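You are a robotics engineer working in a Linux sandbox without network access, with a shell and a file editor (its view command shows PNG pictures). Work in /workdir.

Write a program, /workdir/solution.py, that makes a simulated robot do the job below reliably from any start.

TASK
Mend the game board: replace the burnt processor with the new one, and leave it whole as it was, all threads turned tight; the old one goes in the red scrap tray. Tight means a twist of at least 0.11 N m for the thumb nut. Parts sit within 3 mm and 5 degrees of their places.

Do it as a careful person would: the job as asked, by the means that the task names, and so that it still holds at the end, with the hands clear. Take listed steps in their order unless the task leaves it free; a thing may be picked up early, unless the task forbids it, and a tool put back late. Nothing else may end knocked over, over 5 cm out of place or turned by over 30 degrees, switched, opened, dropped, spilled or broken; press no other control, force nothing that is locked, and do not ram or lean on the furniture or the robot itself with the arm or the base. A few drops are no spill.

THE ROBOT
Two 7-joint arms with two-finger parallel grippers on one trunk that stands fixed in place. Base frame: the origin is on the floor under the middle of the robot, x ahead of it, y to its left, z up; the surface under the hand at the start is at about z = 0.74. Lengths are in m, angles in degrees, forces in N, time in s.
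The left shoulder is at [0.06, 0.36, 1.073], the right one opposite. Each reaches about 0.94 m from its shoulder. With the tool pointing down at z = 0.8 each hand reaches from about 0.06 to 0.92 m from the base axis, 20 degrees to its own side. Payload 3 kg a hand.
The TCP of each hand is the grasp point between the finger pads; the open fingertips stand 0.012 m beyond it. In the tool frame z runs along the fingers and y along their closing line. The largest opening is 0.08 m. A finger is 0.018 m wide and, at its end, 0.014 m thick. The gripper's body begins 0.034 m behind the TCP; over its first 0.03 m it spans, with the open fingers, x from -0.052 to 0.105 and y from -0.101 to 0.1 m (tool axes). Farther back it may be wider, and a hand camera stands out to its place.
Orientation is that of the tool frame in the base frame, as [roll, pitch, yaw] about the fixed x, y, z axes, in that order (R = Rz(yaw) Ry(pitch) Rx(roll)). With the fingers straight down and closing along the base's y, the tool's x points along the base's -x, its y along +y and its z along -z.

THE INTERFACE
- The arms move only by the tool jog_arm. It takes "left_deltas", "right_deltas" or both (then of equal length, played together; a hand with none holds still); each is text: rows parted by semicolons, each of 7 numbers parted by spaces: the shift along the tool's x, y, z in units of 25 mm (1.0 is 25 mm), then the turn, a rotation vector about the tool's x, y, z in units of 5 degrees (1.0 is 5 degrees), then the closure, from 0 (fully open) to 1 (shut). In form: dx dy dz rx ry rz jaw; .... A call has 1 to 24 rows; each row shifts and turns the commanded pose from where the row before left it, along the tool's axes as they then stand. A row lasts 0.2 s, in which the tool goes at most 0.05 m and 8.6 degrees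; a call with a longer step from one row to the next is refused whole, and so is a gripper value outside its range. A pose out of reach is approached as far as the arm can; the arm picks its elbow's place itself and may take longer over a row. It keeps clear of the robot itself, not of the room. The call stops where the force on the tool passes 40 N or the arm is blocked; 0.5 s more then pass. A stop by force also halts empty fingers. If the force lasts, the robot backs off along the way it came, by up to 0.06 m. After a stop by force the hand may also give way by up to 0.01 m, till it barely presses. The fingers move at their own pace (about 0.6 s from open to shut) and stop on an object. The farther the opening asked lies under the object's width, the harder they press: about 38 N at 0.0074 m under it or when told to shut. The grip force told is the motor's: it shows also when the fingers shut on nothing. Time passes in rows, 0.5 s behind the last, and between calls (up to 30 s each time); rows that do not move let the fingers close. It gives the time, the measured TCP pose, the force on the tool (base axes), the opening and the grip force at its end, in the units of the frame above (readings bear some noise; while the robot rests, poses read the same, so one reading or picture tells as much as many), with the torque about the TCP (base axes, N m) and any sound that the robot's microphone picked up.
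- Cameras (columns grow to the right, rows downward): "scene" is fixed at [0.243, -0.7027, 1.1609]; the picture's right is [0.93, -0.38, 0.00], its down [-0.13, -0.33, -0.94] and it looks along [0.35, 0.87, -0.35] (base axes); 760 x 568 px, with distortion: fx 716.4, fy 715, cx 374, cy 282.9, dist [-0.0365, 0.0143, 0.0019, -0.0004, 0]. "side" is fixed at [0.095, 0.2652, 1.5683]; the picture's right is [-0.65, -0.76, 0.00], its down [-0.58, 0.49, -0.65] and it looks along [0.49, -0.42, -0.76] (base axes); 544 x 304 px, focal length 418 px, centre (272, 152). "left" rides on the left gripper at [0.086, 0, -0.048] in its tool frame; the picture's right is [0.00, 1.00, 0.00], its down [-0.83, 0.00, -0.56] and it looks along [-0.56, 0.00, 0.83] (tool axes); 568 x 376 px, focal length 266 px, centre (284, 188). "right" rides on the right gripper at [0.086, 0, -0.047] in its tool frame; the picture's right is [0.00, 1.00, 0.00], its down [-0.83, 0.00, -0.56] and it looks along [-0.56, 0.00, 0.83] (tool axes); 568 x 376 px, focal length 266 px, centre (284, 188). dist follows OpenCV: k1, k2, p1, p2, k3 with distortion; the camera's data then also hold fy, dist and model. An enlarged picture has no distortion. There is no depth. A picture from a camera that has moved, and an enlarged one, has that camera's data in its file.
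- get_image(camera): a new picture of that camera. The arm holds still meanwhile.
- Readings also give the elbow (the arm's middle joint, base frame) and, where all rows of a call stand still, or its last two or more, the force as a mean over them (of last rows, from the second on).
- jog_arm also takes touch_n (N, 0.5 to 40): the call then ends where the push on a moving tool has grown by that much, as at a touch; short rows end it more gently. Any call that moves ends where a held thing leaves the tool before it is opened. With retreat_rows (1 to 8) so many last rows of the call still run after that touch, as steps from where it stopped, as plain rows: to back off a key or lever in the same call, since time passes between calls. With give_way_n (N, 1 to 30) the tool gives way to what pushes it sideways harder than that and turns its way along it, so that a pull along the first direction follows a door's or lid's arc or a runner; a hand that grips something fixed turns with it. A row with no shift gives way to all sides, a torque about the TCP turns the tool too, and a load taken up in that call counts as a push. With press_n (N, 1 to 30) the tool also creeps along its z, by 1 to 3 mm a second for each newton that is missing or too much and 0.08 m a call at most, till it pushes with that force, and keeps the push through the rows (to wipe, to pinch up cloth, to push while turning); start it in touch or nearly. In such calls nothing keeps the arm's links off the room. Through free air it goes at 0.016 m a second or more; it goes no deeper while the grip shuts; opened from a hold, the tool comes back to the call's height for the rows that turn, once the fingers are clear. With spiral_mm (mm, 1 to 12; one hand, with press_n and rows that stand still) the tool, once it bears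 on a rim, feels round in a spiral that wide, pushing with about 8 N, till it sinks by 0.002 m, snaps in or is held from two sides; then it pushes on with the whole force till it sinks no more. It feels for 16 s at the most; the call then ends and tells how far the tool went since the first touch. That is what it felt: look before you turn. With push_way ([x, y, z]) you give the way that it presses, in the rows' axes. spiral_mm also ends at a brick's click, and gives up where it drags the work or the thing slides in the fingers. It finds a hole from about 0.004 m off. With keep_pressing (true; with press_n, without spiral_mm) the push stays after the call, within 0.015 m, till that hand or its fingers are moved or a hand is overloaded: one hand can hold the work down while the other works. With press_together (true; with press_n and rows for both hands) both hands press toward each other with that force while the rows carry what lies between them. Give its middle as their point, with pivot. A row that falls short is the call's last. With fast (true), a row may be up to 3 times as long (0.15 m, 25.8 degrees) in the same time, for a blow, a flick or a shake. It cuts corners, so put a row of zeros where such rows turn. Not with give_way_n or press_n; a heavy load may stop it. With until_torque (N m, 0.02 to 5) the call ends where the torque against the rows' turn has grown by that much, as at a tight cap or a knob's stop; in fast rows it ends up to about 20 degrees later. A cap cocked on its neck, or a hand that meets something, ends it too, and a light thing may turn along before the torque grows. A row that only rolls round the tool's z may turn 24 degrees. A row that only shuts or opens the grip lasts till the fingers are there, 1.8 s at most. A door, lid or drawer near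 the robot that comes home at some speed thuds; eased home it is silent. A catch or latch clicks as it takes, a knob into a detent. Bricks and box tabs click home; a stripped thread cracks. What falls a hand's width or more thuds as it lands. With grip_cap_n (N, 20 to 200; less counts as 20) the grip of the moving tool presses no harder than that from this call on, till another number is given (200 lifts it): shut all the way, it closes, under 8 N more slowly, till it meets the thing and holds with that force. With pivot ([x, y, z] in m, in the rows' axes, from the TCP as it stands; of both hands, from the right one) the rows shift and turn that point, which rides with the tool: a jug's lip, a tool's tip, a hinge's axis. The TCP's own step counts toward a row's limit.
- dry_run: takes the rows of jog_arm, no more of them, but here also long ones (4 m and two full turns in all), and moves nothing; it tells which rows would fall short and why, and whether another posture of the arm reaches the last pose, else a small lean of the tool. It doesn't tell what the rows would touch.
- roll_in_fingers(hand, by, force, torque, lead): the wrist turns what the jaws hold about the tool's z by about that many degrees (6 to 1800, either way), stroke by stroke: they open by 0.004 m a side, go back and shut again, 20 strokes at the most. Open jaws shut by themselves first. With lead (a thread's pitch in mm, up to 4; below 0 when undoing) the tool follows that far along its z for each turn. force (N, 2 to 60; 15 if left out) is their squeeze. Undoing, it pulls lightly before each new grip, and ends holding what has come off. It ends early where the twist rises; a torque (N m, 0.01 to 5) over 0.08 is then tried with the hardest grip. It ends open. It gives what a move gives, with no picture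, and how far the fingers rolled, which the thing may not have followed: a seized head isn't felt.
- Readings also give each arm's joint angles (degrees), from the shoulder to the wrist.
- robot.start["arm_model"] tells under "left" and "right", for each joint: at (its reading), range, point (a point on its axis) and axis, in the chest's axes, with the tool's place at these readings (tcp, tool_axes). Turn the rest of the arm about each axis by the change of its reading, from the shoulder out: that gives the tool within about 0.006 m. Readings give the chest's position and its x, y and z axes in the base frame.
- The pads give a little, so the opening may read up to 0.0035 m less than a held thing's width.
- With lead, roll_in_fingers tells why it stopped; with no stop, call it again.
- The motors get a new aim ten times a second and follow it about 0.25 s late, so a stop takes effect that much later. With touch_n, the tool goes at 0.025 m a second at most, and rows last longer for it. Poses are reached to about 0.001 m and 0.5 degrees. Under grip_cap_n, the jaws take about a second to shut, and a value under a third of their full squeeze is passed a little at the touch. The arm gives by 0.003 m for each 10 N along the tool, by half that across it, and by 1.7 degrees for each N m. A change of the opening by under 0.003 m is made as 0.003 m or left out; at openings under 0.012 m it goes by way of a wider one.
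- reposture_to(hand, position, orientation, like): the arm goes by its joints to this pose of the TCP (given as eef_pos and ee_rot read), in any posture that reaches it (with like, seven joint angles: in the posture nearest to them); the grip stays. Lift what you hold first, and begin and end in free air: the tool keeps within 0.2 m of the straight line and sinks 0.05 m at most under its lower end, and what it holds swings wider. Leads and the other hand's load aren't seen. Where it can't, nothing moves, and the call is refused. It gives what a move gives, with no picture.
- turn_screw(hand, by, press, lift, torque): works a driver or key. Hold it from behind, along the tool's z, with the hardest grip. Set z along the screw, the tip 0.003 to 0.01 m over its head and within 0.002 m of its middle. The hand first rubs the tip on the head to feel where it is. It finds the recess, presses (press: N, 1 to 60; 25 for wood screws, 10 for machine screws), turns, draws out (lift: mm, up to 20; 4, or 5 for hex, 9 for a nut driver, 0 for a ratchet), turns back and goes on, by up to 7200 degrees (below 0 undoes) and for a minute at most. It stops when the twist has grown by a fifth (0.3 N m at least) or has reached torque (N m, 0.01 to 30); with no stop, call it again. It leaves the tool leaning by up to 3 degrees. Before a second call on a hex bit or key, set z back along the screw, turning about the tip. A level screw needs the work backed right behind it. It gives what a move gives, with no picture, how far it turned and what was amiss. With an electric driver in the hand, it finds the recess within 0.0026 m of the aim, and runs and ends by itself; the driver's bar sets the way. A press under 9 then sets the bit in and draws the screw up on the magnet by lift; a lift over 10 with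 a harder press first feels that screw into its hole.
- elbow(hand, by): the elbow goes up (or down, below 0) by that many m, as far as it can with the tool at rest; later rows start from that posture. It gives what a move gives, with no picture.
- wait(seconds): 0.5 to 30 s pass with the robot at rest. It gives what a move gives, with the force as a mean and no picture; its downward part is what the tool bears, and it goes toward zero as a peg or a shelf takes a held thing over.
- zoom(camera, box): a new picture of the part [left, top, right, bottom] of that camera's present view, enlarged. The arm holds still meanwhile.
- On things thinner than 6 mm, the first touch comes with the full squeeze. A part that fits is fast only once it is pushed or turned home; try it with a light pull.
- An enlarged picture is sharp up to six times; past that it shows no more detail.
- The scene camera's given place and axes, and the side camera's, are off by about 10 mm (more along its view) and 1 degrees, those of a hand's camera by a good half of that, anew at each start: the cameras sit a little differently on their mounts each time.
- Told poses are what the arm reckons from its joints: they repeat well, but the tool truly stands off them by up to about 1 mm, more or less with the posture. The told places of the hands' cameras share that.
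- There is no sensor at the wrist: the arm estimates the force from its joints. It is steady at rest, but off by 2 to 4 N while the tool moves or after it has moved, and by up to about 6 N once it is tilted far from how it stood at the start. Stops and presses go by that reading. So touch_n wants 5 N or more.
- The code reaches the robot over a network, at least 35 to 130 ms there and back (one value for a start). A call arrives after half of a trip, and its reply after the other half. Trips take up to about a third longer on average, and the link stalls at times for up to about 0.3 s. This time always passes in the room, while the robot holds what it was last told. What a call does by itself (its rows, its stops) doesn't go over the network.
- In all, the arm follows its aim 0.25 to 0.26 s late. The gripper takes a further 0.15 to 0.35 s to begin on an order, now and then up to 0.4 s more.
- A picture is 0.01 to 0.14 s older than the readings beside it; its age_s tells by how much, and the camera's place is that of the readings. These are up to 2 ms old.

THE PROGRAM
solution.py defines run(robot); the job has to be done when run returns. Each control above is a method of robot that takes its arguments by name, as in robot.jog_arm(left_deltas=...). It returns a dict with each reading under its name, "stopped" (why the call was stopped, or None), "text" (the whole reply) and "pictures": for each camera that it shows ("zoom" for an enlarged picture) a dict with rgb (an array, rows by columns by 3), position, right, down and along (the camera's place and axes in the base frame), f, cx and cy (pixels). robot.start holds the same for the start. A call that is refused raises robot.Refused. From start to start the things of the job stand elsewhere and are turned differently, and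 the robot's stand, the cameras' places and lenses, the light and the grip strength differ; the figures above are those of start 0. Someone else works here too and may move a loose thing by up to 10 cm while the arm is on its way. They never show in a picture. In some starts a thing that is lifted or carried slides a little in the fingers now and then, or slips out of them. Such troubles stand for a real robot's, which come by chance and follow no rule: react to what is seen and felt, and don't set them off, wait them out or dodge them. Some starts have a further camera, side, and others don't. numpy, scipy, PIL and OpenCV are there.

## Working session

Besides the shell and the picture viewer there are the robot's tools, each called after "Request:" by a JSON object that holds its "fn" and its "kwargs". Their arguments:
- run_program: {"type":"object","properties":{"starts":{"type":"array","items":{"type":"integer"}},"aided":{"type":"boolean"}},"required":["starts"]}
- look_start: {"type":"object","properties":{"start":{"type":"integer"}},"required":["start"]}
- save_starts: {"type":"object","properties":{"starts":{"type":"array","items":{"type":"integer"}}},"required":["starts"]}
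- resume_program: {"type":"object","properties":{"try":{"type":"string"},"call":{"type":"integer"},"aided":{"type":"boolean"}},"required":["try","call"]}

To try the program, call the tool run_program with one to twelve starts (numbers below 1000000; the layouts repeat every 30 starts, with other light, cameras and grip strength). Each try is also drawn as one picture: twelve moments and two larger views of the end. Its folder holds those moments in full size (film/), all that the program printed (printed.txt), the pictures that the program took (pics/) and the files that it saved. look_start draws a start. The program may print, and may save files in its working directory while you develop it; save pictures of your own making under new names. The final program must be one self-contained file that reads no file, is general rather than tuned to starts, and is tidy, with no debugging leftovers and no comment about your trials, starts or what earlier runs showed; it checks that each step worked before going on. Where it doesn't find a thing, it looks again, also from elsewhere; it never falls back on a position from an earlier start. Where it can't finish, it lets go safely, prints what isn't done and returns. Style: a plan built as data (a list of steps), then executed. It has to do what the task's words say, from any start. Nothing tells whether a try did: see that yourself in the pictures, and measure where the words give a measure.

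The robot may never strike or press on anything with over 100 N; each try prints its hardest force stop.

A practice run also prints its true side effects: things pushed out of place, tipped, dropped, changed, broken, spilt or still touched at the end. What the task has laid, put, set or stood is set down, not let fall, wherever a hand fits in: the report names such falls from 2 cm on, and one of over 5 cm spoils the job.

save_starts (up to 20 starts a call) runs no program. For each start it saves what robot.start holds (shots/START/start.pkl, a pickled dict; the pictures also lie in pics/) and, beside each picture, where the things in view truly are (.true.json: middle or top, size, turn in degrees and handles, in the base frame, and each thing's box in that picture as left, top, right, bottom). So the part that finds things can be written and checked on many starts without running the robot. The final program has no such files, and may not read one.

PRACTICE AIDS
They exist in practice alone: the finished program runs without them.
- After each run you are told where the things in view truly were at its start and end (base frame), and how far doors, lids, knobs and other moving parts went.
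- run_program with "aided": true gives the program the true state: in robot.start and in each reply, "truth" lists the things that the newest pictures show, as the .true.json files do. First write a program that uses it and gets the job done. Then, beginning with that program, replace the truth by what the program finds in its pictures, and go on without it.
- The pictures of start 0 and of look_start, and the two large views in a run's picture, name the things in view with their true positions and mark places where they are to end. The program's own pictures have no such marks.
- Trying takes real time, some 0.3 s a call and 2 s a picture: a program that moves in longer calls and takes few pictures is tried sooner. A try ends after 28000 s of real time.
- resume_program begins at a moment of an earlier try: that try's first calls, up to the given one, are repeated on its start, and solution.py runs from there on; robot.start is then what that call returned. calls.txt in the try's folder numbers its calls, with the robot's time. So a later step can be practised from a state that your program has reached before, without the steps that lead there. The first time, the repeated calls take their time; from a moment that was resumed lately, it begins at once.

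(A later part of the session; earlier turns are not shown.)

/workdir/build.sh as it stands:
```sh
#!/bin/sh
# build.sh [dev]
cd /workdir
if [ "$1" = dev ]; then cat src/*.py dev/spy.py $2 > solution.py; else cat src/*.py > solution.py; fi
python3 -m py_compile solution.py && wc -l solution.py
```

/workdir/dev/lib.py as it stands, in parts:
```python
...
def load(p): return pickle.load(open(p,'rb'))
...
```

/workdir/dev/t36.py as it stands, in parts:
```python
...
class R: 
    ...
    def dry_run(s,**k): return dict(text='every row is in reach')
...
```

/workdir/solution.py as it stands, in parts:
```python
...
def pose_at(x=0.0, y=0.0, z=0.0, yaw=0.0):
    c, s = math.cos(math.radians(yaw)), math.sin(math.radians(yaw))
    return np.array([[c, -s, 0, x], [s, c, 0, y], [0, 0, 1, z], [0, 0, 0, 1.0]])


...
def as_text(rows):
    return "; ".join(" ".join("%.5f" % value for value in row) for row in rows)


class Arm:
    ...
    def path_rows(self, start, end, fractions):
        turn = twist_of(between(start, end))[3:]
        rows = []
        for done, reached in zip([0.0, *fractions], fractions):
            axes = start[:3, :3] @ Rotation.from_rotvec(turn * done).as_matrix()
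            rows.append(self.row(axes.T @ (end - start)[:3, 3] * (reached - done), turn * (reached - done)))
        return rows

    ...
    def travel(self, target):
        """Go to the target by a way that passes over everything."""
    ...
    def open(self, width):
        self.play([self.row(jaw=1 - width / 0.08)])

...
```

Request:
{"fn": "run_program", "kwargs": {"starts": [134,135,136,137,138,139,140,141,142,143,144,145]}}

```text
start 134: the program ran to its end; ended at 960 s after 624 calls; force stops 0; side effects: none; picture: runs/025_start134/film.png
truly, at the start (base frame, m): game board middle [0.544, 0.018, 0.776], turned -121.0 degrees; heat sink middle [0.554, 0.035, 0.775], turned -121.0 degrees; cooling fan middle [0.554, 0.035, 0.792], turned -121.0 degrees; fan guard middle [0.554, 0.035, 0.803], turned -121.0 degrees; new processor middle [0.604, -0.256, 0.756], turned -98.0 degrees; thumb nut middle [0.547, 0.062, 0.811], turned -121.0 degrees; thumb nut middle [0.561, 0.007, 0.811], turned -121.0 degrees; game scrap top [0.586, 0.294, 0.744], turned -84.0 degrees; red scrap tray middle [0.586, 0.294, 0.755], turned -84.0 degrees; pink spares tray middle [0.604, -0.256, 0.755], turned -98.0 degrees; game board leaflet middle [0.809, -0.111, 0.873], turned -96.0 degrees; yellow cloth middle [0.639, 0.537, 0.756], its own corners [[0.615, 0.605, 0.741], [0.564, 0.522, 0.741], [0.694, 0.417, 0.741], [0.734, 0.595, 0.741]], 34% lying open; orange t-shirt middle [0.649, -0.48, 0.77], its own corners (two of the hem, then the upper outer ends) [[0.571, -0.459, 0.742], [0.638, -0.509, 0.745], [0.636, -0.565, 0.741], [0.593, -0.391, 0.741]], the middle of its top edge [0.746, -0.505, 0.749], 18% lying open; large orange button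 middle [0.898, -0.25, 1.309], turned -90.0 degrees; large green button middle [0.898, -0.194, 1.309], turned -90.0 degrees; large blue button middle [0.898, -0.306, 1.309], turned -90.0 degrees
truly, at the end (base frame, m): game board middle [0.54, 0.02, 0.776], turned -119.0 degrees; heat sink middle [0.55, 0.037, 0.775], turned -120.0 degrees; cooling fan middle [0.549, 0.038, 0.792], turned -120.0 degrees; fan guard middle [0.55, 0.037, 0.802], turned -120.0 degrees; new processor middle [0.55, 0.038, 0.761], turned -120.0 degrees; thumb nut middle [0.542, 0.065, 0.811], turned 24.0 degrees; thumb nut middle [0.557, 0.01, 0.811], turned -180.0 degrees; burnt processor middle [0.588, 0.293, 0.748], turned -24.0 degrees; game scrap top [0.586, 0.294, 0.744], turned -84.0 degrees; orange t-shirt middle [0.649, -0.48, 0.77], its own corners (two of the hem, then the upper outer ends) [[0.571, -0.459, 0.742], [0.638, -0.509, 0.745], [0.636, -0.565, 0.741], [0.593, -0.391, 0.741]], the middle of its top edge [0.746, -0.505, 0.749], 18% lying open; yellow cloth middle [0.639, 0.537, 0.756], its own corners [[0.615, 0.605, 0.741], [0.564, 0.522, 0.741], [0.694, 0.417, 0.741], [0.734, 0.595, 0.741]], 34% lying open; teal handheld middle [0.57, 0.71, 0.749], turned 0.0 degrees; red scrap tray middle [0.586, 0.294, 0.755], turned -84.0 degrees; pink spares tray middle [0.604, -0.256, 0.755], turned -98.0 degrees; brown mailer right inner wall middle [0.426, 0.77, 0.741], turned to 0.0 degrees (shut 90.0, open 0.0); brown mailer right back ear middle [0.51, 0.843, 0.741], turned to 0.0 degrees (shut 90.0, open 0.0)
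truly, parts that move: brown mailer right inner wall turns from 90 (shut) to 0 (open) degrees: 0 at the start, 0 to 0 on the way, 0 at the end; brown mailer right back ear turns from 90 (shut) to 0 (open) degrees: 0 at the start, 0 to 0 on the way, 0 at the end; brown mailer right lid wing turns from 90 (shut) to 0 (open) degrees: 0 at the start, 0 to 0 on the way, 0 at the end
  trouble: the second nut slipped out of the hand
  trouble: the burnt processor slipped out of the hand
  trouble: the grip missed the fan guard
The board is mended.

start 135: the program ran to its end; ended at 847 s after 523 calls; force stops 0; side effects: none; picture: runs/025_start135/film.png
truly, at the start (base frame, m): game board middle [0.729, 0.084, 0.776], turned -79.0 degrees; heat sink middle [0.726, 0.104, 0.775], turned -79.0 degrees; cooling fan middle [0.725, 0.104, 0.792], turned -79.0 degrees; fan guard middle [0.725, 0.104, 0.803], turned -79.0 degrees; new processor middle [0.707, -0.226, 0.756], turned -62.0 degrees; thumb nut middle [0.702, 0.119, 0.811], turned -79.0 degrees; thumb nut middle [0.749, 0.088, 0.811], turned -79.0 degrees; game scrap top [0.723, 0.293, 0.744], turned -62.0 degrees; pink spares tray middle [0.707, -0.226, 0.755], turned -62.0 degrees; red scrap tray middle [0.723, 0.293, 0.755], turned -62.0 degrees; yellow cloth middle [0.74, 0.536, 0.756], its own corners [[0.715, 0.605, 0.741], [0.664, 0.522, 0.741], [0.794, 0.417, 0.741], [0.834, 0.595, 0.741]], 34% lying open; game board leaflet middle [0.951, -0.078, 0.873], turned -86.0 degrees; orange t-shirt middle [0.748, -0.48, 0.77], its own corners (two of the hem, then the upper outer ends) [[0.671, -0.46, 0.742], [0.738, -0.509, 0.745], [0.736, -0.566, 0.741], [0.693, -0.391, 0.741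]], the middle of its top edge [0.846, -0.505, 0.749], 18% lying open
truly, at the end (base frame, m): game board middle [0.729, 0.084, 0.776], turned -79.0 degrees; heat sink middle [0.725, 0.103, 0.775], turned -79.0 degrees; cooling fan middle [0.725, 0.104, 0.792], turned -79.0 degrees; fan guard middle [0.724, 0.104, 0.802], turned -79.0 degrees; new processor middle [0.725, 0.104, 0.761], turned -79.0 degrees; thumb nut middle [0.701, 0.12, 0.811], turned -128.0 degrees; thumb nut middle [0.748, 0.088, 0.811], turned 45.0 degrees; burnt processor middle [0.724, 0.292, 0.748], turned -65.0 degrees; game scrap top [0.723, 0.293, 0.744], turned -62.0 degrees; orange t-shirt middle [0.748, -0.48, 0.77], its own corners (two of the hem, then the upper outer ends) [[0.671, -0.46, 0.742], [0.738, -0.509, 0.745], [0.736, -0.566, 0.741], [0.693, -0.391, 0.741]], the middle of its top edge [0.846, -0.505, 0.749], 18% lying open; yellow cloth middle [0.74, 0.536, 0.756], its own corners [[0.715, 0.605, 0.741], [0.664, 0.522, 0.741], [0.794, 0.417, 0.741], [0.834, 0.595, 0.741]], 34% lying open; teal handheld middle [0.67, 0.71, 0.749], turned 0.0 degrees; brown mailer right inner wall middle [0.526, 0.769, 0.741], turned to 0.0 degrees (shut 90.0, open 0.0); red scrap tray middle [0.723, 0.293, 0.755], turned -62.0 degrees; brown mailer right wall top middle [0.526, 0.802, 0.741], turned to 0.0 degrees (shut 90.0, open 0.0); brown mailer right outer wall middle [0.526, 0.834, 0.741], turned to -0.0 degrees (shut 90.0, open 0.0)
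truly, parts that move: brown mailer right inner wall turns from 90 (shut) to 0 (open) degrees: 0 at the start, 0 to 0 on the way, 0 at the end; brown mailer right wall top turns from 90 (shut) to 0 (open) degrees: 0 at the start, 0 to 0 on the way, 0 at the end; brown mailer right outer wall turns from 90 (shut) to 0 (open) degrees: -0 at the start, -0 to -0 on the way, -0 at the end; brown mailer right back ear turns from 90 (shut) to 0 (open) degrees: 0 at the start, 0 to 0 on the way, 0 at the end
The board is mended.

start 136: the program ran to its end; ended at 832 s after 540 calls; force stops 0; side effects: none; picture: runs/025_start136/film.png
truly, at the start (base frame, m): game board middle [0.557, 0.12, 0.776], turned -54.0 degrees; heat sink middle [0.545, 0.136, 0.775], turned -54.0 degrees; cooling fan middle [0.545, 0.136, 0.792], turned -53.0 degrees; fan guard middle [0.544, 0.136, 0.803], turned -53.0 degrees; new processor middle [0.613, -0.145, 0.756], turned -111.0 degrees; thumb nut middle [0.517, 0.14, 0.811], turned -54.0 degrees; thumb nut middle [0.573, 0.132, 0.811], turned -54.0 degrees; burnt processor middle [0.545, 0.136, 0.761], turned -54.0 degrees; game scrap top [0.603, 0.357, 0.744], turned -99.0 degrees; pink spares tray middle [0.613, -0.145, 0.755], turned -111.0 degrees; red scrap tray middle [0.603, 0.357, 0.755], turned -99.0 degrees; orange t-shirt middle [0.649, -0.43, 0.77], its own corners (two of the hem, then the upper outer ends) [[0.571, -0.409, 0.742], [0.638, -0.459, 0.745], [0.636, -0.515, 0.741], [0.593, -0.341, 0.741]], the middle of its top edge [0.746, -0.455, 0.749], 18% lying open; yellow cloth middle [0.639, 0.587, 0.756], its own corners [[0.615, 0.655, 0.741], [0.564, 0.572, 0.741], [0.694, 0.467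, 0.741], [0.734, 0.645, 0.741]], 34% lying open; game board leaflet middle [0.857, 0.171, 0.873], turned -80.0 degrees
truly, at the end (base frame, m): game board middle [0.554, 0.12, 0.776], turned -53.0 degrees; heat sink middle [0.542, 0.136, 0.775], turned -53.0 degrees; cooling fan middle [0.542, 0.136, 0.792], turned -53.0 degrees; fan guard middle [0.542, 0.136, 0.802], turned -53.0 degrees; new processor middle [0.542, 0.136, 0.761], turned -53.0 degrees; thumb nut middle [0.514, 0.14, 0.811], turned -134.0 degrees; thumb nut middle [0.57, 0.132, 0.811], turned -46.0 degrees; burnt processor middle [0.605, 0.357, 0.748], turned -96.0 degrees; game scrap top [0.603, 0.357, 0.744], turned -99.0 degrees; orange t-shirt middle [0.649, -0.43, 0.77], its own corners (two of the hem, then the upper outer ends) [[0.571, -0.409, 0.742], [0.638, -0.459, 0.745], [0.636, -0.515, 0.741], [0.593, -0.341, 0.741]], the middle of its top edge [0.746, -0.455, 0.749], 18% lying open; yellow cloth middle [0.639, 0.587, 0.756], its own corners [[0.615, 0.655, 0.741], [0.564, 0.572, 0.741], [0.694, 0.467, 0.741], [0.734, 0.645, 0.741]], 34% lying open; red scrap tray middle [0.603, 0.357, 0.755], turned -99.0 degrees
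The board is mended.

start 137: the program ran to its end; ended at 954 s after 577 calls; force stops 0; side effects: none; picture: runs/025_start137/film.png
truly, at the start (base frame, m): game board middle [0.596, -0.047, 0.776], turned -136.0 degrees; heat sink middle [0.61, -0.033, 0.775], turned -136.0 degrees; cooling fan middle [0.61, -0.033, 0.792], turned -136.0 degrees; fan guard middle [0.611, -0.033, 0.803], turned -136.0 degrees; new processor middle [0.604, -0.249, 0.756], turned -92.0 degrees; thumb nut middle [0.611, -0.005, 0.811], turned -136.0 degrees; thumb nut middle [0.61, -0.062, 0.811], turned -136.0 degrees; burnt processor middle [0.61, -0.033, 0.761], turned -136.0 degrees; game scrap top [0.61, 0.274, 0.744], turned -74.0 degrees; pink spares tray middle [0.604, -0.249, 0.755], turned -92.0 degrees; red scrap tray middle [0.61, 0.274, 0.755], turned -74.0 degrees; orange t-shirt middle [0.649, -0.53, 0.77], its own corners (two of the hem, then the upper outer ends) [[0.571, -0.509, 0.742], [0.638, -0.559, 0.745], [0.636, -0.615, 0.741], [0.593, -0.441, 0.741]], the middle of its top edge [0.746, -0.555, 0.749], 18% lying open; game board leaflet middle [0.885, 0.001, 0.873], turned -79.0 degrees; yellow cloth middle [0.639, 0.487, 0.756], its own corners [[0.615, 0.555, 0.741], [0.564, 0.472, 0.741], [0.694, 0.367, 0.741], [0.734, 0.545, 0.741]], 34% lying open
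truly, at the end (base frame, m): game board middle [0.596, -0.048, 0.776], turned -136.0 degrees; heat sink middle [0.609, -0.033, 0.774], turned -137.0 degrees; cooling fan middle [0.61, -0.034, 0.792], turned -137.0 degrees; fan guard middle [0.61, -0.033, 0.802], turned -136.0 degrees; new processor middle [0.61, -0.034, 0.761], turned -136.0 degrees; thumb nut middle [0.611, -0.005, 0.811], turned -100.0 degrees; thumb nut middle [0.609, -0.062, 0.811], turned 143.0 degrees; burnt processor middle [0.609, 0.273, 0.748], turned -71.0 degrees; game scrap top [0.61, 0.274, 0.744], turned -74.0 degrees; orange t-shirt middle [0.649, -0.53, 0.77], its own corners (two of the hem, then the upper outer ends) [[0.571, -0.509, 0.742], [0.638, -0.559, 0.745], [0.636, -0.615, 0.741], [0.593, -0.441, 0.741]], the middle of its top edge [0.746, -0.555, 0.749], 18% lying open; yellow cloth middle [0.639, 0.487, 0.756], its own corners [[0.615, 0.555, 0.741], [0.564, 0.472, 0.741], [0.694, 0.367, 0.741], [0.734, 0.545, 0.741]], 34% lying open; teal handheld middle [0.57, 0.66, 0.749], turned 0.0 degrees; red scrap tray middle [0.61, 0.274, 0.755], turned -74.0 degrees; brown mailer right inner wall middle [0.426, 0.72, 0.741], turned to 0.0 degrees (shut 90.0, open 0.0); pink spares tray middle [0.604, -0.249, 0.755], turned -92.0 degrees; brown mailer right wall top middle [0.426, 0.752, 0.741], turned to 0.0 degrees (shut 90.0, open 0.0)
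truly, parts that move: brown mailer right inner wall turns from 90 (shut) to 0 (open) degrees: 0 at the start, 0 to 0 on the way, 0 at the end; brown mailer right wall top turns from 90 (shut) to 0 (open) degrees: 0 at the start, 0 to 0 on the way, 0 at the end; brown mailer right back ear turns from 90 (shut) to 0 (open) degrees: 0 at the start, 0 to 0 on the way, 0 at the end; brown mailer right lid wing turns from 90 (shut) to 0 (open) degrees: 0 at the start, 0 to 0 on the way, 0 at the end
  trouble: the fan guard slipped out of the hand
  trouble: the hand can't get down to the fan
The board is mended.

start 138: the program ran to its end; ended at 879 s after 551 calls; force stops 0; side effects: none; picture: runs/025_start138/film.png
truly, at the start (base frame, m): game board middle [0.607, 0.041, 0.776], turned -49.0 degrees; heat sink middle [0.594, 0.056, 0.775], turned -49.0 degrees; cooling fan middle [0.593, 0.056, 0.792], turned -49.0 degrees; fan guard middle [0.593, 0.056, 0.803], turned -49.0 degrees; new processor middle [0.692, -0.216, 0.756], turned -93.0 degrees; thumb nut middle [0.565, 0.058, 0.811], turned -49.0 degrees; thumb nut middle [0.622, 0.054, 0.811], turned -49.0 degrees; game scrap top [0.688, 0.36, 0.744], turned -104.0 degrees; red scrap tray middle [0.688, 0.36, 0.755], turned -104.0 degrees; pink spares tray middle [0.692, -0.216, 0.755], turned -93.0 degrees; orange t-shirt middle [0.748, -0.48, 0.77], its own corners (two of the hem, then the upper outer ends) [[0.671, -0.46, 0.742], [0.738, -0.509, 0.745], [0.736, -0.566, 0.741], [0.693, -0.391, 0.741]], the middle of its top edge [0.846, -0.505, 0.749], 18% lying open; yellow cloth middle [0.74, 0.536, 0.756], its own corners [[0.715, 0.605, 0.741], [0.664, 0.522,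 0.741], [0.794, 0.417, 0.741], [0.834, 0.595, 0.741]], 34% lying open; game board leaflet middle [0.947, -0.062, 0.873], turned -92.0 degrees
truly, at the end (base frame, m): game board middle [0.604, 0.041, 0.776], turned -49.0 degrees; heat sink middle [0.591, 0.055, 0.775], turned -49.0 degrees; cooling fan middle [0.591, 0.055, 0.792], turned -48.0 degrees; fan guard middle [0.591, 0.056, 0.802], turned -49.0 degrees; new processor middle [0.591, 0.056, 0.761], turned -49.0 degrees; thumb nut middle [0.563, 0.058, 0.811], turned -136.0 degrees; thumb nut middle [0.619, 0.054, 0.811], turned 68.0 degrees; burnt processor middle [0.69, 0.359, 0.748], turned -102.0 degrees; game scrap top [0.688, 0.36, 0.744], turned -104.0 degrees; orange t-shirt middle [0.748, -0.48, 0.77], its own corners (two of the hem, then the upper outer ends) [[0.671, -0.46, 0.742], [0.738, -0.509, 0.745], [0.736, -0.566, 0.741], [0.693, -0.391, 0.741]], the middle of its top edge [0.846, -0.505, 0.749], 18% lying open; yellow cloth middle [0.74, 0.536, 0.756], its own corners [[0.715, 0.605, 0.741], [0.664, 0.522, 0.741], [0.794, 0.417, 0.741], [0.834, 0.595, 0.741]], 34% lying open; red scrap tray middle [0.688, 0.36, 0.755], turned -104.0 degrees; teal handheld middle [0.67, 0.71, 0.749], turned 0.0 degrees; brown mailer right inner wall middle [0.526, 0.769, 0.741], turned to 0.0 degrees (shut 90.0, open 0.0); brown mailer right wall top middle [0.526, 0.802, 0.741], turned to 0.0 degrees (shut 90.0, open 0.0); brown mailer right outer wall middle [0.526, 0.834, 0.741], turned to -0.0 degrees (shut 90.0, open 0.0)
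truly, parts that move: brown mailer right inner wall turns from 90 (shut) to 0 (open) degrees: 0 at the start, 0 to 0 on the way, 0 at the end; brown mailer right wall top turns from 90 (shut) to 0 (open) degrees: 0 at the start, 0 to 0 on the way, 0 at the end; brown mailer right outer wall turns from 90 (shut) to 0 (open) degrees: -0 at the start, -0 to -0 on the way, -0 at the end; brown mailer right back ear turns from 90 (shut) to 0 (open) degrees: 0 at the start, 0 to 0 on the way, 0 at the end
The board is mended.

start 139: the program ran to its end; ended at 867 s after 541 calls; force stops 0; side effects: none; picture: runs/025_start139/film.png
truly, at the start (base frame, m): game board middle [0.661, -0.08, 0.776], turned -68.0 degrees; heat sink middle [0.654, -0.061, 0.775], turned -68.0 degrees; cooling fan middle [0.653, -0.061, 0.792], turned -68.0 degrees; fan guard middle [0.653, -0.061, 0.803], turned -68.0 degrees; new processor middle [0.744, -0.309, 0.756], turned -84.0 degrees; thumb nut middle [0.628, -0.05, 0.811], turned -68.0 degrees; thumb nut middle [0.68, -0.073, 0.811], turned -68.0 degrees; burnt processor middle [0.654, -0.061, 0.761], turned -68.0 degrees; game scrap top [0.771, 0.215, 0.744], turned -81.0 degrees; red scrap tray middle [0.771, 0.215, 0.755], turned -81.0 degrees; pink spares tray middle [0.744, -0.309, 0.755], turned -84.0 degrees; yellow cloth middle [0.789, 0.437, 0.756], its own corners [[0.765, 0.505, 0.741], [0.714, 0.422, 0.741], [0.844, 0.317, 0.741], [0.884, 0.495, 0.741]], 34% lying open
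truly, at the end (base frame, m): game board middle [0.661, -0.08, 0.776], turned -68.0 degrees; heat sink middle [0.654, -0.062, 0.774], turned -69.0 degrees; cooling fan middle [0.654, -0.062, 0.792], turned -69.0 degrees; fan guard middle [0.653, -0.062, 0.802], turned -68.0 degrees; new processor middle [0.653, -0.062, 0.761], turned -68.0 degrees; thumb nut middle [0.628, -0.05, 0.811], turned -63.0 degrees; thumb nut middle [0.679, -0.073, 0.811], turned 54.0 degrees; burnt processor middle [0.774, 0.215, 0.748], turned -84.0 degrees; game scrap top [0.771, 0.215, 0.744], turned -81.0 degrees; teal handheld middle [0.72, 0.61, 0.749], turned 0.0 degrees; orange t-shirt middle [0.799, -0.58, 0.77], its own corners (two of the hem, then the upper outer ends) [[0.721, -0.559, 0.742], [0.788, -0.609, 0.745], [0.786, -0.665, 0.741], [0.743, -0.491, 0.741]], the middle of its top edge [0.896, -0.605, 0.749], 18% lying open; yellow cloth middle [0.789, 0.437, 0.756], its own corners [[0.765, 0.505, 0.741], [0.714, 0.422, 0.741], [0.844, 0.317, 0.741], [0.884, 0.495, 0.741]], 34% lying open; pink spares tray middle [0.744, -0.309, 0.755], turned -84.0 degrees; red scrap tray middle [0.771, 0.215, 0.755], turned -81.0 degrees
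truly, parts that move: brown mailer right inner wall turns from 90 (shut) to 0 (open) degrees: 0 at the start, 0 to 0 on the way, 0 at the end; brown mailer right lid wing turns from 90 (shut) to 0 (open) degrees: 0 at the start, 0 to 0 on the way, 0 at the end; brown mailer right outer wall turns from 90 (shut) to 0 (open) degrees: -0 at the start, -0 to -0 on the way, -0 at the end
The board is mended.

start 140: the program ran to its end; ended at 951 s after 593 calls; force stops 0; side effects: none; picture: runs/025_start140/film.png
truly, at the start (base frame, m): game board middle [0.685, -0.094, 0.776], turned -132.0 degrees; heat sink middle [0.698, -0.079, 0.775], turned -132.0 degrees; cooling fan middle [0.698, -0.079, 0.792], turned -132.0 degrees; fan guard middle [0.699, -0.078, 0.803], turned -132.0 degrees; new processor middle [0.696, -0.378, 0.756], turned -105.0 degrees; thumb nut middle [0.697, -0.051, 0.811], turned -132.0 degrees; thumb nut middle [0.7, -0.107, 0.811], turned -132.0 degrees; game scrap top [0.688, 0.163, 0.744], turned -75.0 degrees; red scrap tray middle [0.688, 0.163, 0.755], turned -75.0 degrees; pink spares tray middle [0.696, -0.378, 0.755], turned -105.0 degrees; yellow cloth middle [0.739, 0.437, 0.756], its own corners [[0.715, 0.505, 0.741], [0.664, 0.422, 0.741], [0.794, 0.317, 0.741], [0.834, 0.495, 0.741]], 34% lying open
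truly, at the end (base frame, m): game board middle [0.684, -0.096, 0.776], turned -133.0 degrees; heat sink middle [0.697, -0.081, 0.775], turned -134.0 degrees; cooling fan middle [0.697, -0.081, 0.792], turned -133.0 degrees; fan guard middle [0.697, -0.081, 0.802], turned -133.0 degrees; new processor middle [0.698, -0.081, 0.761], turned -133.0 degrees; thumb nut middle [0.697, -0.053, 0.811], turned -164.0 degrees; thumb nut middle [0.699, -0.109, 0.811], turned 90.0 degrees; burnt processor middle [0.687, 0.163, 0.748], turned -77.0 degrees; game scrap top [0.688, 0.163, 0.744], turned -75.0 degrees; teal handheld middle [0.67, 0.61, 0.749], turned 0.0 degrees; orange t-shirt middle [0.749, -0.58, 0.77], its own corners (two of the hem, then the upper outer ends) [[0.671, -0.559, 0.742], [0.738, -0.609, 0.745], [0.736, -0.665, 0.741], [0.693, -0.491, 0.741]], the middle of its top edge [0.846, -0.605, 0.749], 18% lying open; yellow cloth middle [0.739, 0.437, 0.756], its own corners [[0.715, 0.505, 0.741], [0.664, 0.422, 0.741], [0.794, 0.317, 0.741], [0.834, 0.495, 0.741]], 34% lying open; brown mailer right inner wall middle [0.526, 0.67, 0.741], turned to 0.0 degrees (shut 90.0, open 0.0); pink spares tray middle [0.696, -0.378, 0.755], turned -105.0 degrees; brown mailer right outer wall middle [0.526, 0.735, 0.741], turned to -0.0 degrees (shut 90.0, open 0.0); brown mailer right back ear middle [0.61, 0.743, 0.741], turned to 0.0 degrees (shut 90.0, open 0.0)
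truly, parts that move: brown mailer right inner wall turns from 90 (shut) to 0 (open) degrees: 0 at the start, 0 to 0 on the way, 0 at the end; brown mailer right outer wall turns from 90 (shut) to 0 (open) degrees: -0 at the start, -0 to -0 on the way, -0 at the end; brown mailer right back ear turns from 90 (shut) to 0 (open) degrees: 0 at the start, 0 to 0 on the way, 0 at the end; brown mailer right front ear turns from 90 (shut) to 0 (open) degrees: -0 at the start, -0 to -0 on the way, -0 at the end; brown mailer back wall turns from 90 (shut) to 0 (open) degrees: -0 at the start, -0 to -0 on the way, -0 at the end
  trouble: the grip missed the fan
The board is mended.

start 141: the program ran to its end; ended at 544 s after 352 calls; force stops 0; side effects: none; picture: runs/025_start141/film.png
truly, at the start (base frame, m): game board middle [0.457, -0.155, 0.776], turned -93.0 degrees; heat sink middle [0.458, -0.135, 0.775], turned -93.0 degrees; cooling fan middle [0.458, -0.135, 0.792], turned -93.0 degrees; fan guard middle [0.458, -0.135, 0.803], turned -93.0 degrees; new processor middle [0.545, -0.406, 0.756], turned -58.0 degrees; thumb nut middle [0.44, -0.114, 0.811], turned -93.0 degrees; thumb nut middle [0.477, -0.157, 0.811], turned -93.0 degrees; burnt processor middle [0.458, -0.135, 0.761], turned -93.0 degrees; game scrap top [0.553, 0.116, 0.744], turned -78.0 degrees; red scrap tray middle [0.553, 0.116, 0.755], turned -78.0 degrees; pink spares tray middle [0.545, -0.406, 0.755], turned -58.0 degrees; game board leaflet middle [0.739, -0.238, 0.873], turned -88.0 degrees; yellow cloth middle [0.589, 0.387, 0.756], its own corners [[0.565, 0.455, 0.741], [0.514, 0.372, 0.741], [0.644, 0.267, 0.741], [0.684, 0.445, 0.741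]], 34% lying open; orange t-shirt middle [0.599, -0.63, 0.77], its own corners (two of the hem, then the upper outer ends) [[0.521, -0.609, 0.742], [0.588, -0.659, 0.745], [0.586, -0.715, 0.741], [0.543, -0.541, 0.741]], the middle of its top edge [0.696, -0.655, 0.749], 18% lying open
truly, at the end (base frame, m): game board middle [0.456, -0.156, 0.776], turned -93.0 degrees; heat sink middle [0.287, -0.295, 0.75], turned -92.0 degrees; cooling fan middle [0.32, 0.004, 0.747], turned -93.0 degrees; fan guard middle [0.308, -0.205, 0.743], turned -93.0 degrees; new processor middle [0.456, -0.136, 0.761], turned -93.0 degrees; thumb nut middle [0.416, 0.035, 0.745], turned -91.0 degrees; thumb nut middle [0.308, -0.075, 0.745], turned 156.0 degrees; burnt processor middle [0.554, 0.115, 0.748], turned -77.0 degrees; game scrap top [0.553, 0.116, 0.744], turned -78.0 degrees; teal handheld middle [0.52, 0.56, 0.749], turned 0.0 degrees; yellow cloth middle [0.589, 0.387, 0.756], its own corners [[0.565, 0.455, 0.741], [0.514, 0.372, 0.741], [0.644, 0.267, 0.741], [0.684, 0.445, 0.741]], 34% lying open; pink spares tray middle [0.545, -0.406, 0.755], turned -58.0 degrees; brown mailer right lid wing middle [0.547, 0.704, 0.741], turned to 0.0 degrees (shut 90.0, open 0.0); brown mailer right back ear middle [0.46, 0.693, 0.741], turned to 0.0 degrees (shut 90.0, open 0.0); brown mailer right inner wall middle [0.376, 0.619, 0.741], turned to 0.0 degrees (shut 90.0, open 0.0); brown mailer right outer wall middle [0.376, 0.685, 0.741], turned to -0.0 degrees (shut 90.0, open 0.0)
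truly, parts that move: brown mailer right lid wing turns from 90 (shut) to 0 (open) degrees: 0 at the start, 0 to 0 on the way, 0 at the end; brown mailer right back ear turns from 90 (shut) to 0 (open) degrees: 0 at the start, 0 to 0 on the way, 0 at the end; brown mailer right inner wall turns from 90 (shut) to 0 (open) degrees: 0 at the start, 0 to 0 on the way, 0 at the end; brown mailer right outer wall turns from 90 (shut) to 0 (open) degrees: -0 at the start, -0 to -0 on the way, -0 at the end; brown mailer lid turns from 90 (shut) to 0 (open) degrees: -0 at the start, -0 to -0 on the way, -0 at the end
  trouble: a pose is out of the right arm's reach
  trouble: a pose is out of the right arm's reach
  trouble: a pose is out of the right arm's reach
  trouble: a pose is out of the right arm's reach
  trouble: a pose is out of the right arm's reach
  trouble: a pose is out of the right arm's reach
  trouble: a pose is out of the right arm's reach
  trouble: a pose is out of the right arm's reach
  trouble: a pose is out of the right arm's reach
  trouble: a pose is out of the right arm's reach
  trouble: a pose is out of the right arm's reach
  trouble: a pose is out of the right arm's reach
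  trouble: a pose is out of the right arm's reach
  trouble: a pose is out of the right arm's reach
Not done: put on the heat sink; put on the fan; put on the fan guard; screw the first nut tight; screw the second nut tight; make sure that the first nut is still tight; take the hands away

start 142: the program ran to its end; ended at 872 s after 553 calls; force stops 0; side effects: none; picture: runs/025_start142/film.png
truly, at the start (base frame, m): game board middle [0.588, -0.091, 0.776], turned -101.0 degrees; heat sink middle [0.592, -0.071, 0.775], turned -101.0 degrees; cooling fan middle [0.592, -0.071, 0.792], turned -101.0 degrees; fan guard middle [0.592, -0.071, 0.803], turned -101.0 degrees; new processor middle [0.604, -0.291, 0.756], turned -87.0 degrees; thumb nut middle [0.577, -0.048, 0.811], turned -101.0 degrees; thumb nut middle [0.608, -0.095, 0.811], turned -101.0 degrees; burnt processor middle [0.592, -0.071, 0.761], turned -101.0 degrees; game scrap top [0.595, 0.192, 0.744], turned -74.0 degrees; red scrap tray middle [0.595, 0.192, 0.755], turned -74.0 degrees; yellow cloth middle [0.64, 0.436, 0.756], its own corners [[0.615, 0.505, 0.741], [0.564, 0.422, 0.741], [0.694, 0.317, 0.741], [0.734, 0.495, 0.741]], 34% lying open; pink spares tray middle [0.604, -0.291, 0.755], turned -87.0 degrees
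truly, at the end (base frame, m): game board middle [0.587, -0.09, 0.776], turned -101.0 degrees; heat sink middle [0.59, -0.07, 0.775], turned -101.0 degrees; cooling fan middle [0.591, -0.071, 0.792], turned -101.0 degrees; fan guard middle [0.59, -0.071, 0.802], turned -101.0 degrees; new processor middle [0.591, -0.071, 0.761], turned -101.0 degrees; thumb nut middle [0.575, -0.047, 0.811], turned -101.0 degrees; thumb nut middle [0.607, -0.094, 0.811], turned -83.0 degrees; burnt processor middle [0.598, 0.193, 0.748], turned -72.0 degrees; game scrap top [0.595, 0.192, 0.744], turned -74.0 degrees; orange t-shirt middle [0.648, -0.58, 0.77], its own corners (two of the hem, then the upper outer ends) [[0.571, -0.56, 0.742], [0.638, -0.609, 0.745], [0.636, -0.666, 0.741], [0.593, -0.491, 0.741]], the middle of its top edge [0.746, -0.605, 0.749], 18% lying open; yellow cloth middle [0.64, 0.436, 0.756], its own corners [[0.615, 0.505, 0.741], [0.564, 0.422, 0.741], [0.694, 0.317, 0.741], [0.734, 0.495, 0.741]], 34% lying open; teal handheld middle [0.57, 0.61, 0.749], turned 0.0 degrees; brown mailer right inner wall middle [0.426, 0.669, 0.741], turned to 0.0 degrees (shut 90.0, open 0.0); pink spares tray middle [0.604, -0.291, 0.755], turned -87.0 degrees; brown mailer right back ear middle [0.511, 0.743, 0.741], turned to 0.0 degrees (shut 90.0, open 0.0); brown mailer right lid wing middle [0.597, 0.754, 0.741], turned to 0.0 degrees (shut 90.0, open 0.0)
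truly, parts that move: brown mailer right inner wall turns from 90 (shut) to 0 (open) degrees: 0 at the start, 0 to 0 on the way, 0 at the end; brown mailer right back ear turns from 90 (shut) to 0 (open) degrees: 0 at the start, 0 to 0 on the way, 0 at the end; brown mailer right lid wing turns from 90 (shut) to 0 (open) degrees: 0 at the start, 0 to 0 on the way, 0 at the end; brown mailer right outer wall turns from 90 (shut) to 0 (open) degrees: -0 at the start, -0 to -0 on the way, -0 at the end
The board is mended.

start 143: the program ran to its end; ended at 900 s after 550 calls; force stops 0; side effects: none; picture: runs/025_start143/film.png
truly, at the start (base frame, m): game board middle [0.662, 0.104, 0.776], turned -93.0 degrees; heat sink middle [0.663, 0.124, 0.775], turned -93.0 degrees; cooling fan middle [0.663, 0.124, 0.792], turned -93.0 degrees; fan guard middle [0.663, 0.124, 0.803], turned -93.0 degrees; new processor middle [0.614, -0.184, 0.756], turned -68.0 degrees; thumb nut middle [0.644, 0.145, 0.811], turned -93.0 degrees; thumb nut middle [0.682, 0.103, 0.811], turned -93.0 degrees; burnt processor middle [0.663, 0.124, 0.761], turned -93.0 degrees; game scrap top [0.593, 0.312, 0.744], turned -104.0 degrees; pink spares tray middle [0.614, -0.184, 0.755], turned -68.0 degrees; red scrap tray middle [0.593, 0.312, 0.755], turned -104.0 degrees; orange t-shirt middle [0.649, -0.43, 0.77], its own corners (two of the hem, then the upper outer ends) [[0.571, -0.409, 0.742], [0.638, -0.459, 0.745], [0.636, -0.515, 0.741], [0.593, -0.341, 0.741]], the middle of its top edge [0.746, -0.455, 0.749], 18% lying open; yellow cloth middle [0.639, 0.587, 0.756], its own corners [[0.615, 0.655, 0.741], [0.564, 0.572, 0.741], [0.694, 0.467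, 0.741], [0.734, 0.645, 0.741]], 34% lying open
truly, at the end (base frame, m): game board middle [0.66, 0.105, 0.776], turned -92.0 degrees; heat sink middle [0.661, 0.125, 0.775], turned -93.0 degrees; cooling fan middle [0.661, 0.125, 0.792], turned -93.0 degrees; fan guard middle [0.661, 0.124, 0.802], turned -93.0 degrees; new processor middle [0.661, 0.125, 0.761], turned -93.0 degrees; thumb nut middle [0.642, 0.146, 0.811], turned 160.0 degrees; thumb nut middle [0.68, 0.104, 0.811], turned -17.0 degrees; burnt processor middle [0.595, 0.312, 0.748], turned -103.0 degrees; game scrap top [0.593, 0.312, 0.744], turned -104.0 degrees; orange t-shirt middle [0.649, -0.43, 0.77], its own corners (two of the hem, then the upper outer ends) [[0.571, -0.409, 0.742], [0.638, -0.459, 0.745], [0.636, -0.515, 0.741], [0.593, -0.341, 0.741]], the middle of its top edge [0.746, -0.455, 0.749], 18% lying open; yellow cloth middle [0.639, 0.587, 0.756], its own corners [[0.615, 0.655, 0.741], [0.564, 0.572, 0.741], [0.694, 0.467, 0.741], [0.734, 0.645, 0.741]], 34% lying open; red scrap tray middle [0.593, 0.312, 0.755], turned -104.0 degrees; pink spares tray middle [0.614, -0.184, 0.755], turned -68.0 degrees
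truly, parts that move: brown mailer right inner wall turns from 90 (shut) to 0 (open) degrees: 0 at the start, 0 to 0 on the way, 0 at the end
The board is mended.

start 144: the program ran to its end; ended at 853 s after 542 calls; force stops 0; side effects: none; picture: runs/025_start144/film.png
truly, at the start (base frame, m): game board middle [0.653, -0.108, 0.776], turned -109.0 degrees; heat sink middle [0.659, -0.089, 0.775], turned -109.0 degrees; cooling fan middle [0.659, -0.089, 0.792], turned -109.0 degrees; fan guard middle [0.659, -0.089, 0.803], turned -109.0 degrees; new processor middle [0.709, -0.344, 0.756], turned -108.0 degrees; thumb nut middle [0.647, -0.064, 0.811], turned -109.0 degrees; thumb nut middle [0.672, -0.115, 0.811], turned -109.0 degrees; burnt processor middle [0.659, -0.089, 0.761], turned -109.0 degrees; game scrap top [0.699, 0.171, 0.744], turned -87.0 degrees; red scrap tray middle [0.699, 0.171, 0.755], turned -87.0 degrees; pink spares tray middle [0.709, -0.344, 0.755], turned -108.0 degrees; yellow cloth middle [0.74, 0.386, 0.756], its own corners [[0.715, 0.455, 0.741], [0.664, 0.372, 0.741], [0.794, 0.267, 0.741], [0.834, 0.445, 0.741]], 34% lying open
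truly, at the end (base frame, m): game board middle [0.652, -0.108, 0.776], turned -109.0 degrees; heat sink middle [0.658, -0.089, 0.775], turned -110.0 degrees; cooling fan middle [0.658, -0.089, 0.792], turned -109.0 degrees; fan guard middle [0.658, -0.089, 0.802], turned -109.0 degrees; new processor middle [0.658, -0.089, 0.761], turned -109.0 degrees; thumb nut middle [0.646, -0.063, 0.811], turned -82.0 degrees; thumb nut middle [0.671, -0.114, 0.811], turned -21.0 degrees; burnt processor middle [0.7, 0.173, 0.748], turned -90.0 degrees; game scrap top [0.699, 0.171, 0.744], turned -87.0 degrees; teal handheld middle [0.67, 0.56, 0.749], turned 0.0 degrees; brown mailer right inner wall middle [0.526, 0.619, 0.741], turned to 0.0 degrees (shut 90.0, open 0.0); brown mailer right wall top middle [0.526, 0.652, 0.741], turned to 0.0 degrees (shut 90.0, open 0.0); orange t-shirt middle [0.748, -0.63, 0.77], its own corners (two of the hem, then the upper outer ends) [[0.671, -0.61, 0.742], [0.738, -0.659, 0.745], [0.736, -0.716, 0.741], [0.693, -0.541, 0.741]], the middle of its top edge [0.846, -0.655, 0.749], 18% lying open; brown mailer right outer wall middle [0.526, 0.684, 0.741], turned to -0.0 degrees (shut 90.0, open 0.0); brown mailer right back ear middle [0.611, 0.693, 0.741], turned to 0.0 degrees (shut 90.0, open 0.0); yellow cloth middle [0.74, 0.386, 0.756], its own corners [[0.715, 0.455, 0.741], [0.664, 0.372, 0.741], [0.794, 0.267, 0.741], [0.834, 0.445, 0.741]], 34% lying open
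truly, parts that move: brown mailer right inner wall turns from 90 (shut) to 0 (open) degrees: 0 at the start, 0 to 0 on the way, 0 at the end; brown mailer right wall top turns from 90 (shut) to 0 (open) degrees: 0 at the start, 0 to 0 on the way, 0 at the end; brown mailer right outer wall turns from 90 (shut) to 0 (open) degrees: -0 at the start, -0 to -0 on the way, -0 at the end; brown mailer right back ear turns from 90 (shut) to 0 (open) degrees: 0 at the start, 0 to 0 on the way, 0 at the end; brown mailer right lid wing turns from 90 (shut) to 0 (open) degrees: 0 at the start, 0 to 0 on the way, 0 at the end
The board is mended.

start 145: the program ran to its end; ended at 900 s after 556 calls; force stops 0; side effects: none; picture: runs/025_start145/film.png
truly, at the start (base frame, m): game board middle [0.488, -0.122, 0.776], turned -32.0 degrees; heat sink middle [0.471, -0.112, 0.775], turned -32.0 degrees; cooling fan middle [0.471, -0.112, 0.792], turned -32.0 degrees; fan guard middle [0.471, -0.112, 0.803], turned -32.0 degrees; new processor middle [0.605, -0.356, 0.756], turned -85.0 degrees; thumb nut middle [0.443, -0.118, 0.811], turned -32.0 degrees; thumb nut middle [0.499, -0.106, 0.811], turned -32.0 degrees; game scrap top [0.601, 0.23, 0.744], turned -94.0 degrees; pink spares tray middle [0.605, -0.356, 0.755], turned -85.0 degrees; orange t-shirt middle [0.649, -0.58, 0.77], its own corners (two of the hem, then the upper outer ends) [[0.571, -0.559, 0.742], [0.638, -0.609, 0.745], [0.636, -0.665, 0.741], [0.593, -0.491, 0.741]], the middle of its top edge [0.746, -0.605, 0.749], 18% lying open; red scrap tray middle [0.601, 0.23, 0.755], turned -94.0 degrees; game board leaflet middle [0.857, -0.098, 0.873], turned -79.0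 degrees
truly, at the end (base frame, m): game board middle [0.487, -0.123, 0.776], turned -32.0 degrees; heat sink middle [0.47, -0.112, 0.775], turned -32.0 degrees; cooling fan middle [0.47, -0.113, 0.792], turned -32.0 degrees; fan guard middle [0.469, -0.113, 0.802], turned -32.0 degrees; new processor middle [0.47, -0.113, 0.761], turned -32.0 degrees; thumb nut middle [0.442, -0.119, 0.811], turned 141.0 degrees; thumb nut middle [0.497, -0.106, 0.811], turned 87.0 degrees; burnt processor middle [0.602, 0.231, 0.748], turned -66.0 degrees; game scrap top [0.601, 0.23, 0.744], turned -94.0 degrees; orange t-shirt middle [0.649, -0.58, 0.77], its own corners (two of the hem, then the upper outer ends) [[0.571, -0.559, 0.742], [0.638, -0.609, 0.745], [0.636, -0.665, 0.741], [0.593, -0.491, 0.741]], the middle of its top edge [0.746, -0.605, 0.749], 18% lying open; yellow cloth middle [0.639, 0.437, 0.756], its own corners [[0.615, 0.505, 0.741], [0.564, 0.422, 0.741], [0.694, 0.317, 0.741], [0.734, 0.495, 0.741]], 34% lying open; pink spares tray middle [0.605, -0.356, 0.755], turned -85.0 degrees; red scrap tray middle [0.601, 0.23, 0.755], turned -94.0 degrees
truly, parts that move: brown mailer right inner wall turns from 90 (shut) to 0 (open) degrees: 0 at the start, 0 to 0 on the way, 0 at the end
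The board is mended.
```

```bash
cd /workdir; ls runs/025_start141 | head; wc -l runs/025_start141/calls.txt; sed -n '316,353p' runs/025_start141/calls.txt | cut -c1-260
```

```text
calls.txt
film
film.png
pics
printed.txt
solution.py
352 runs/025_start141/calls.txt
316 506.3 s jog_arm
317 507.5 s jog_arm
318 507.6 s get_image
319 507.9 s zoom
320 509.7 s jog_arm
321 511.8 s jog_arm
322 512.8 s jog_arm
323 512.9 s get_image
324 513.2 s zoom
325 514.2 s jog_arm
326 515.3 s jog_arm
327 516.3 s jog_arm
328 516.4 s get_image
329 516.7 s zoom
330 517.8 s jog_arm
331 522.0 s jog_arm
332 522.8 s jog_arm
333 523.6 s jog_arm
334 524.4 s jog_arm
335 525.2 s jog_arm
336 526.0 s jog_arm
337 527.9 s jog_arm
338 529.7 s jog_arm
339 530.7 s jog_arm
340 532.4 s jog_arm
341 534.4 s jog_arm
342 535.4 s jog_arm
343 536.6 s jog_arm
344 537.4 s jog_arm
345 538.2 s jog_arm
346 539.0 s jog_arm
347 539.8 s jog_arm
348 540.6 s jog_arm
349 541.5 s jog_arm
350 542.3 s jog_arm
351 543.1 s jog_arm
352 544.1 s jog_arm
```

View /workdir/runs/025_start141/film.png

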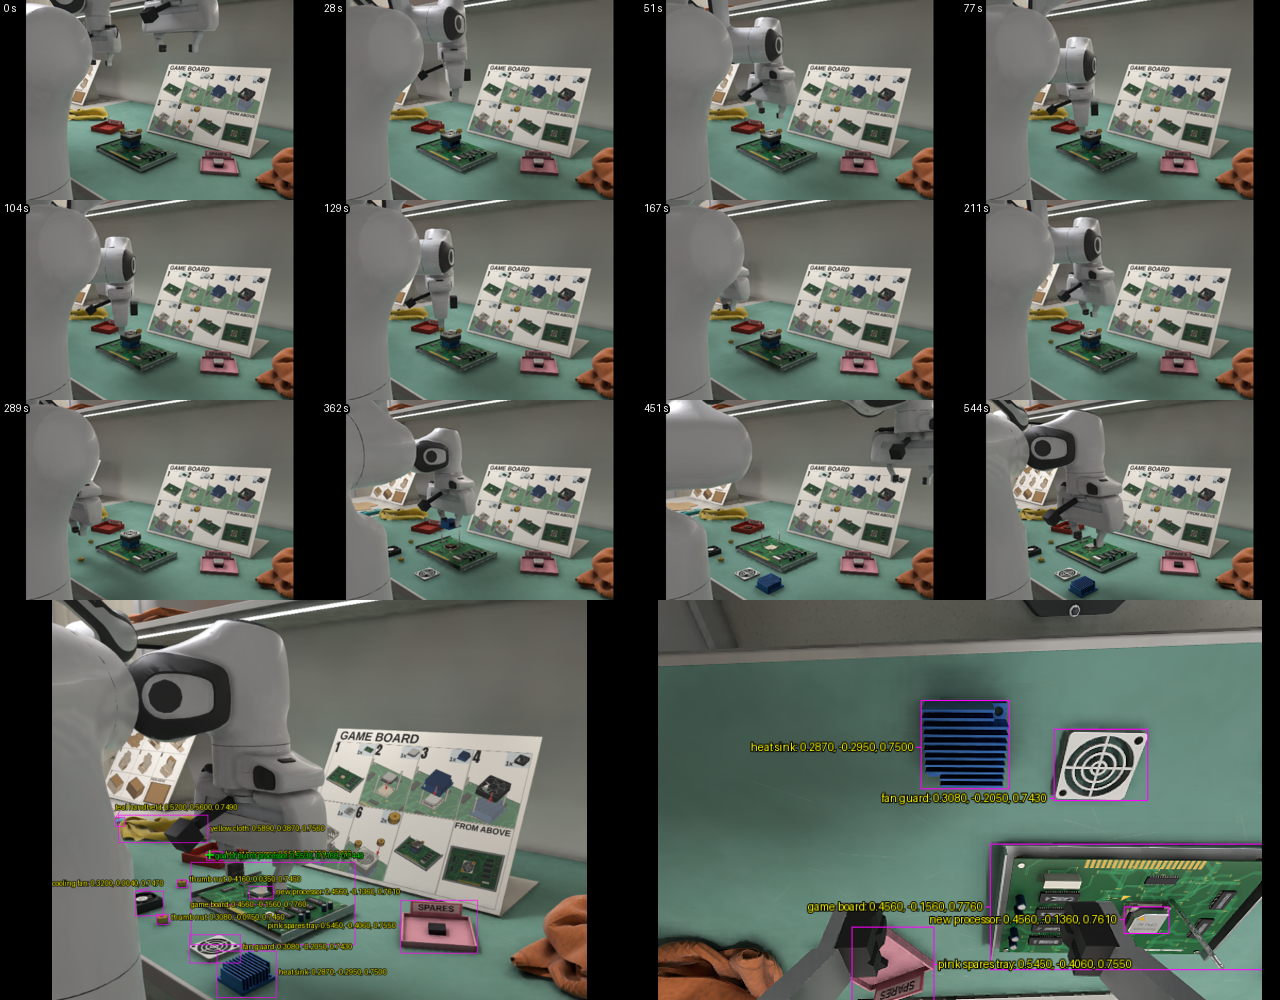

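```bash
cd /workdir; cat > dev/probe1.py <<'EOF'


def run(robot):
    class R:
        start = robot.start
        def __getattr__(s, name):
            def call(**kw):
                r = getattr(robot, name)(**kw)
                if name != "dry_run":
                    print(name, r["right_eef_pos"], r["right_ee_rot"], r["right_joint angles"], "|", " ".join(l for l in r["text"].split("\n") if not l.startswith(("left_", "right_", "time", "chest")))[:420])
                return r
            return call
    s = robot.start
    print(s["right_eef_pos"], s["right_joint angles"], s["right_elbow"])
    arm = Arm(R(), "right")
    for x in (0.26, 0.28, 0.30, 0.32, 0.34, 0.36, 0.38):
        out = []
        for z in (0.76, 0.80, 0.845, 0.87, 0.90, 0.95, 1.0, 1.04):
            t = robot.dry_run(right_deltas=as_text(arm.path_rows(arm.aim, pose_at(x, -0.36, z), [0.5, 1])))["text"]
            out.append("ok" if "every row is in reach" in t else "--")
        print("x", x, *out)
    for target in (pose_at(0.287, -0.295, 0.845), pose_at(0.287, -0.295, 0.845), pose_at(0.58, -0.52, 1.0)):
        try:
            arm.travel(target)
        except Trouble as t:
            print("!!", t)
EOF
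cat src/*.py dev/probe1.py > solution.py; python3 - <<'EOF'
import pickle
s=pickle.load(open('/workdir/shots/0/start.pkl','rb'))
for j in s['arm_model']['right']['joints'] if 'joints' in s['arm_model']['right'] else []: print(j['range'],j['at'])
EOF
```

```text
(no output)
```

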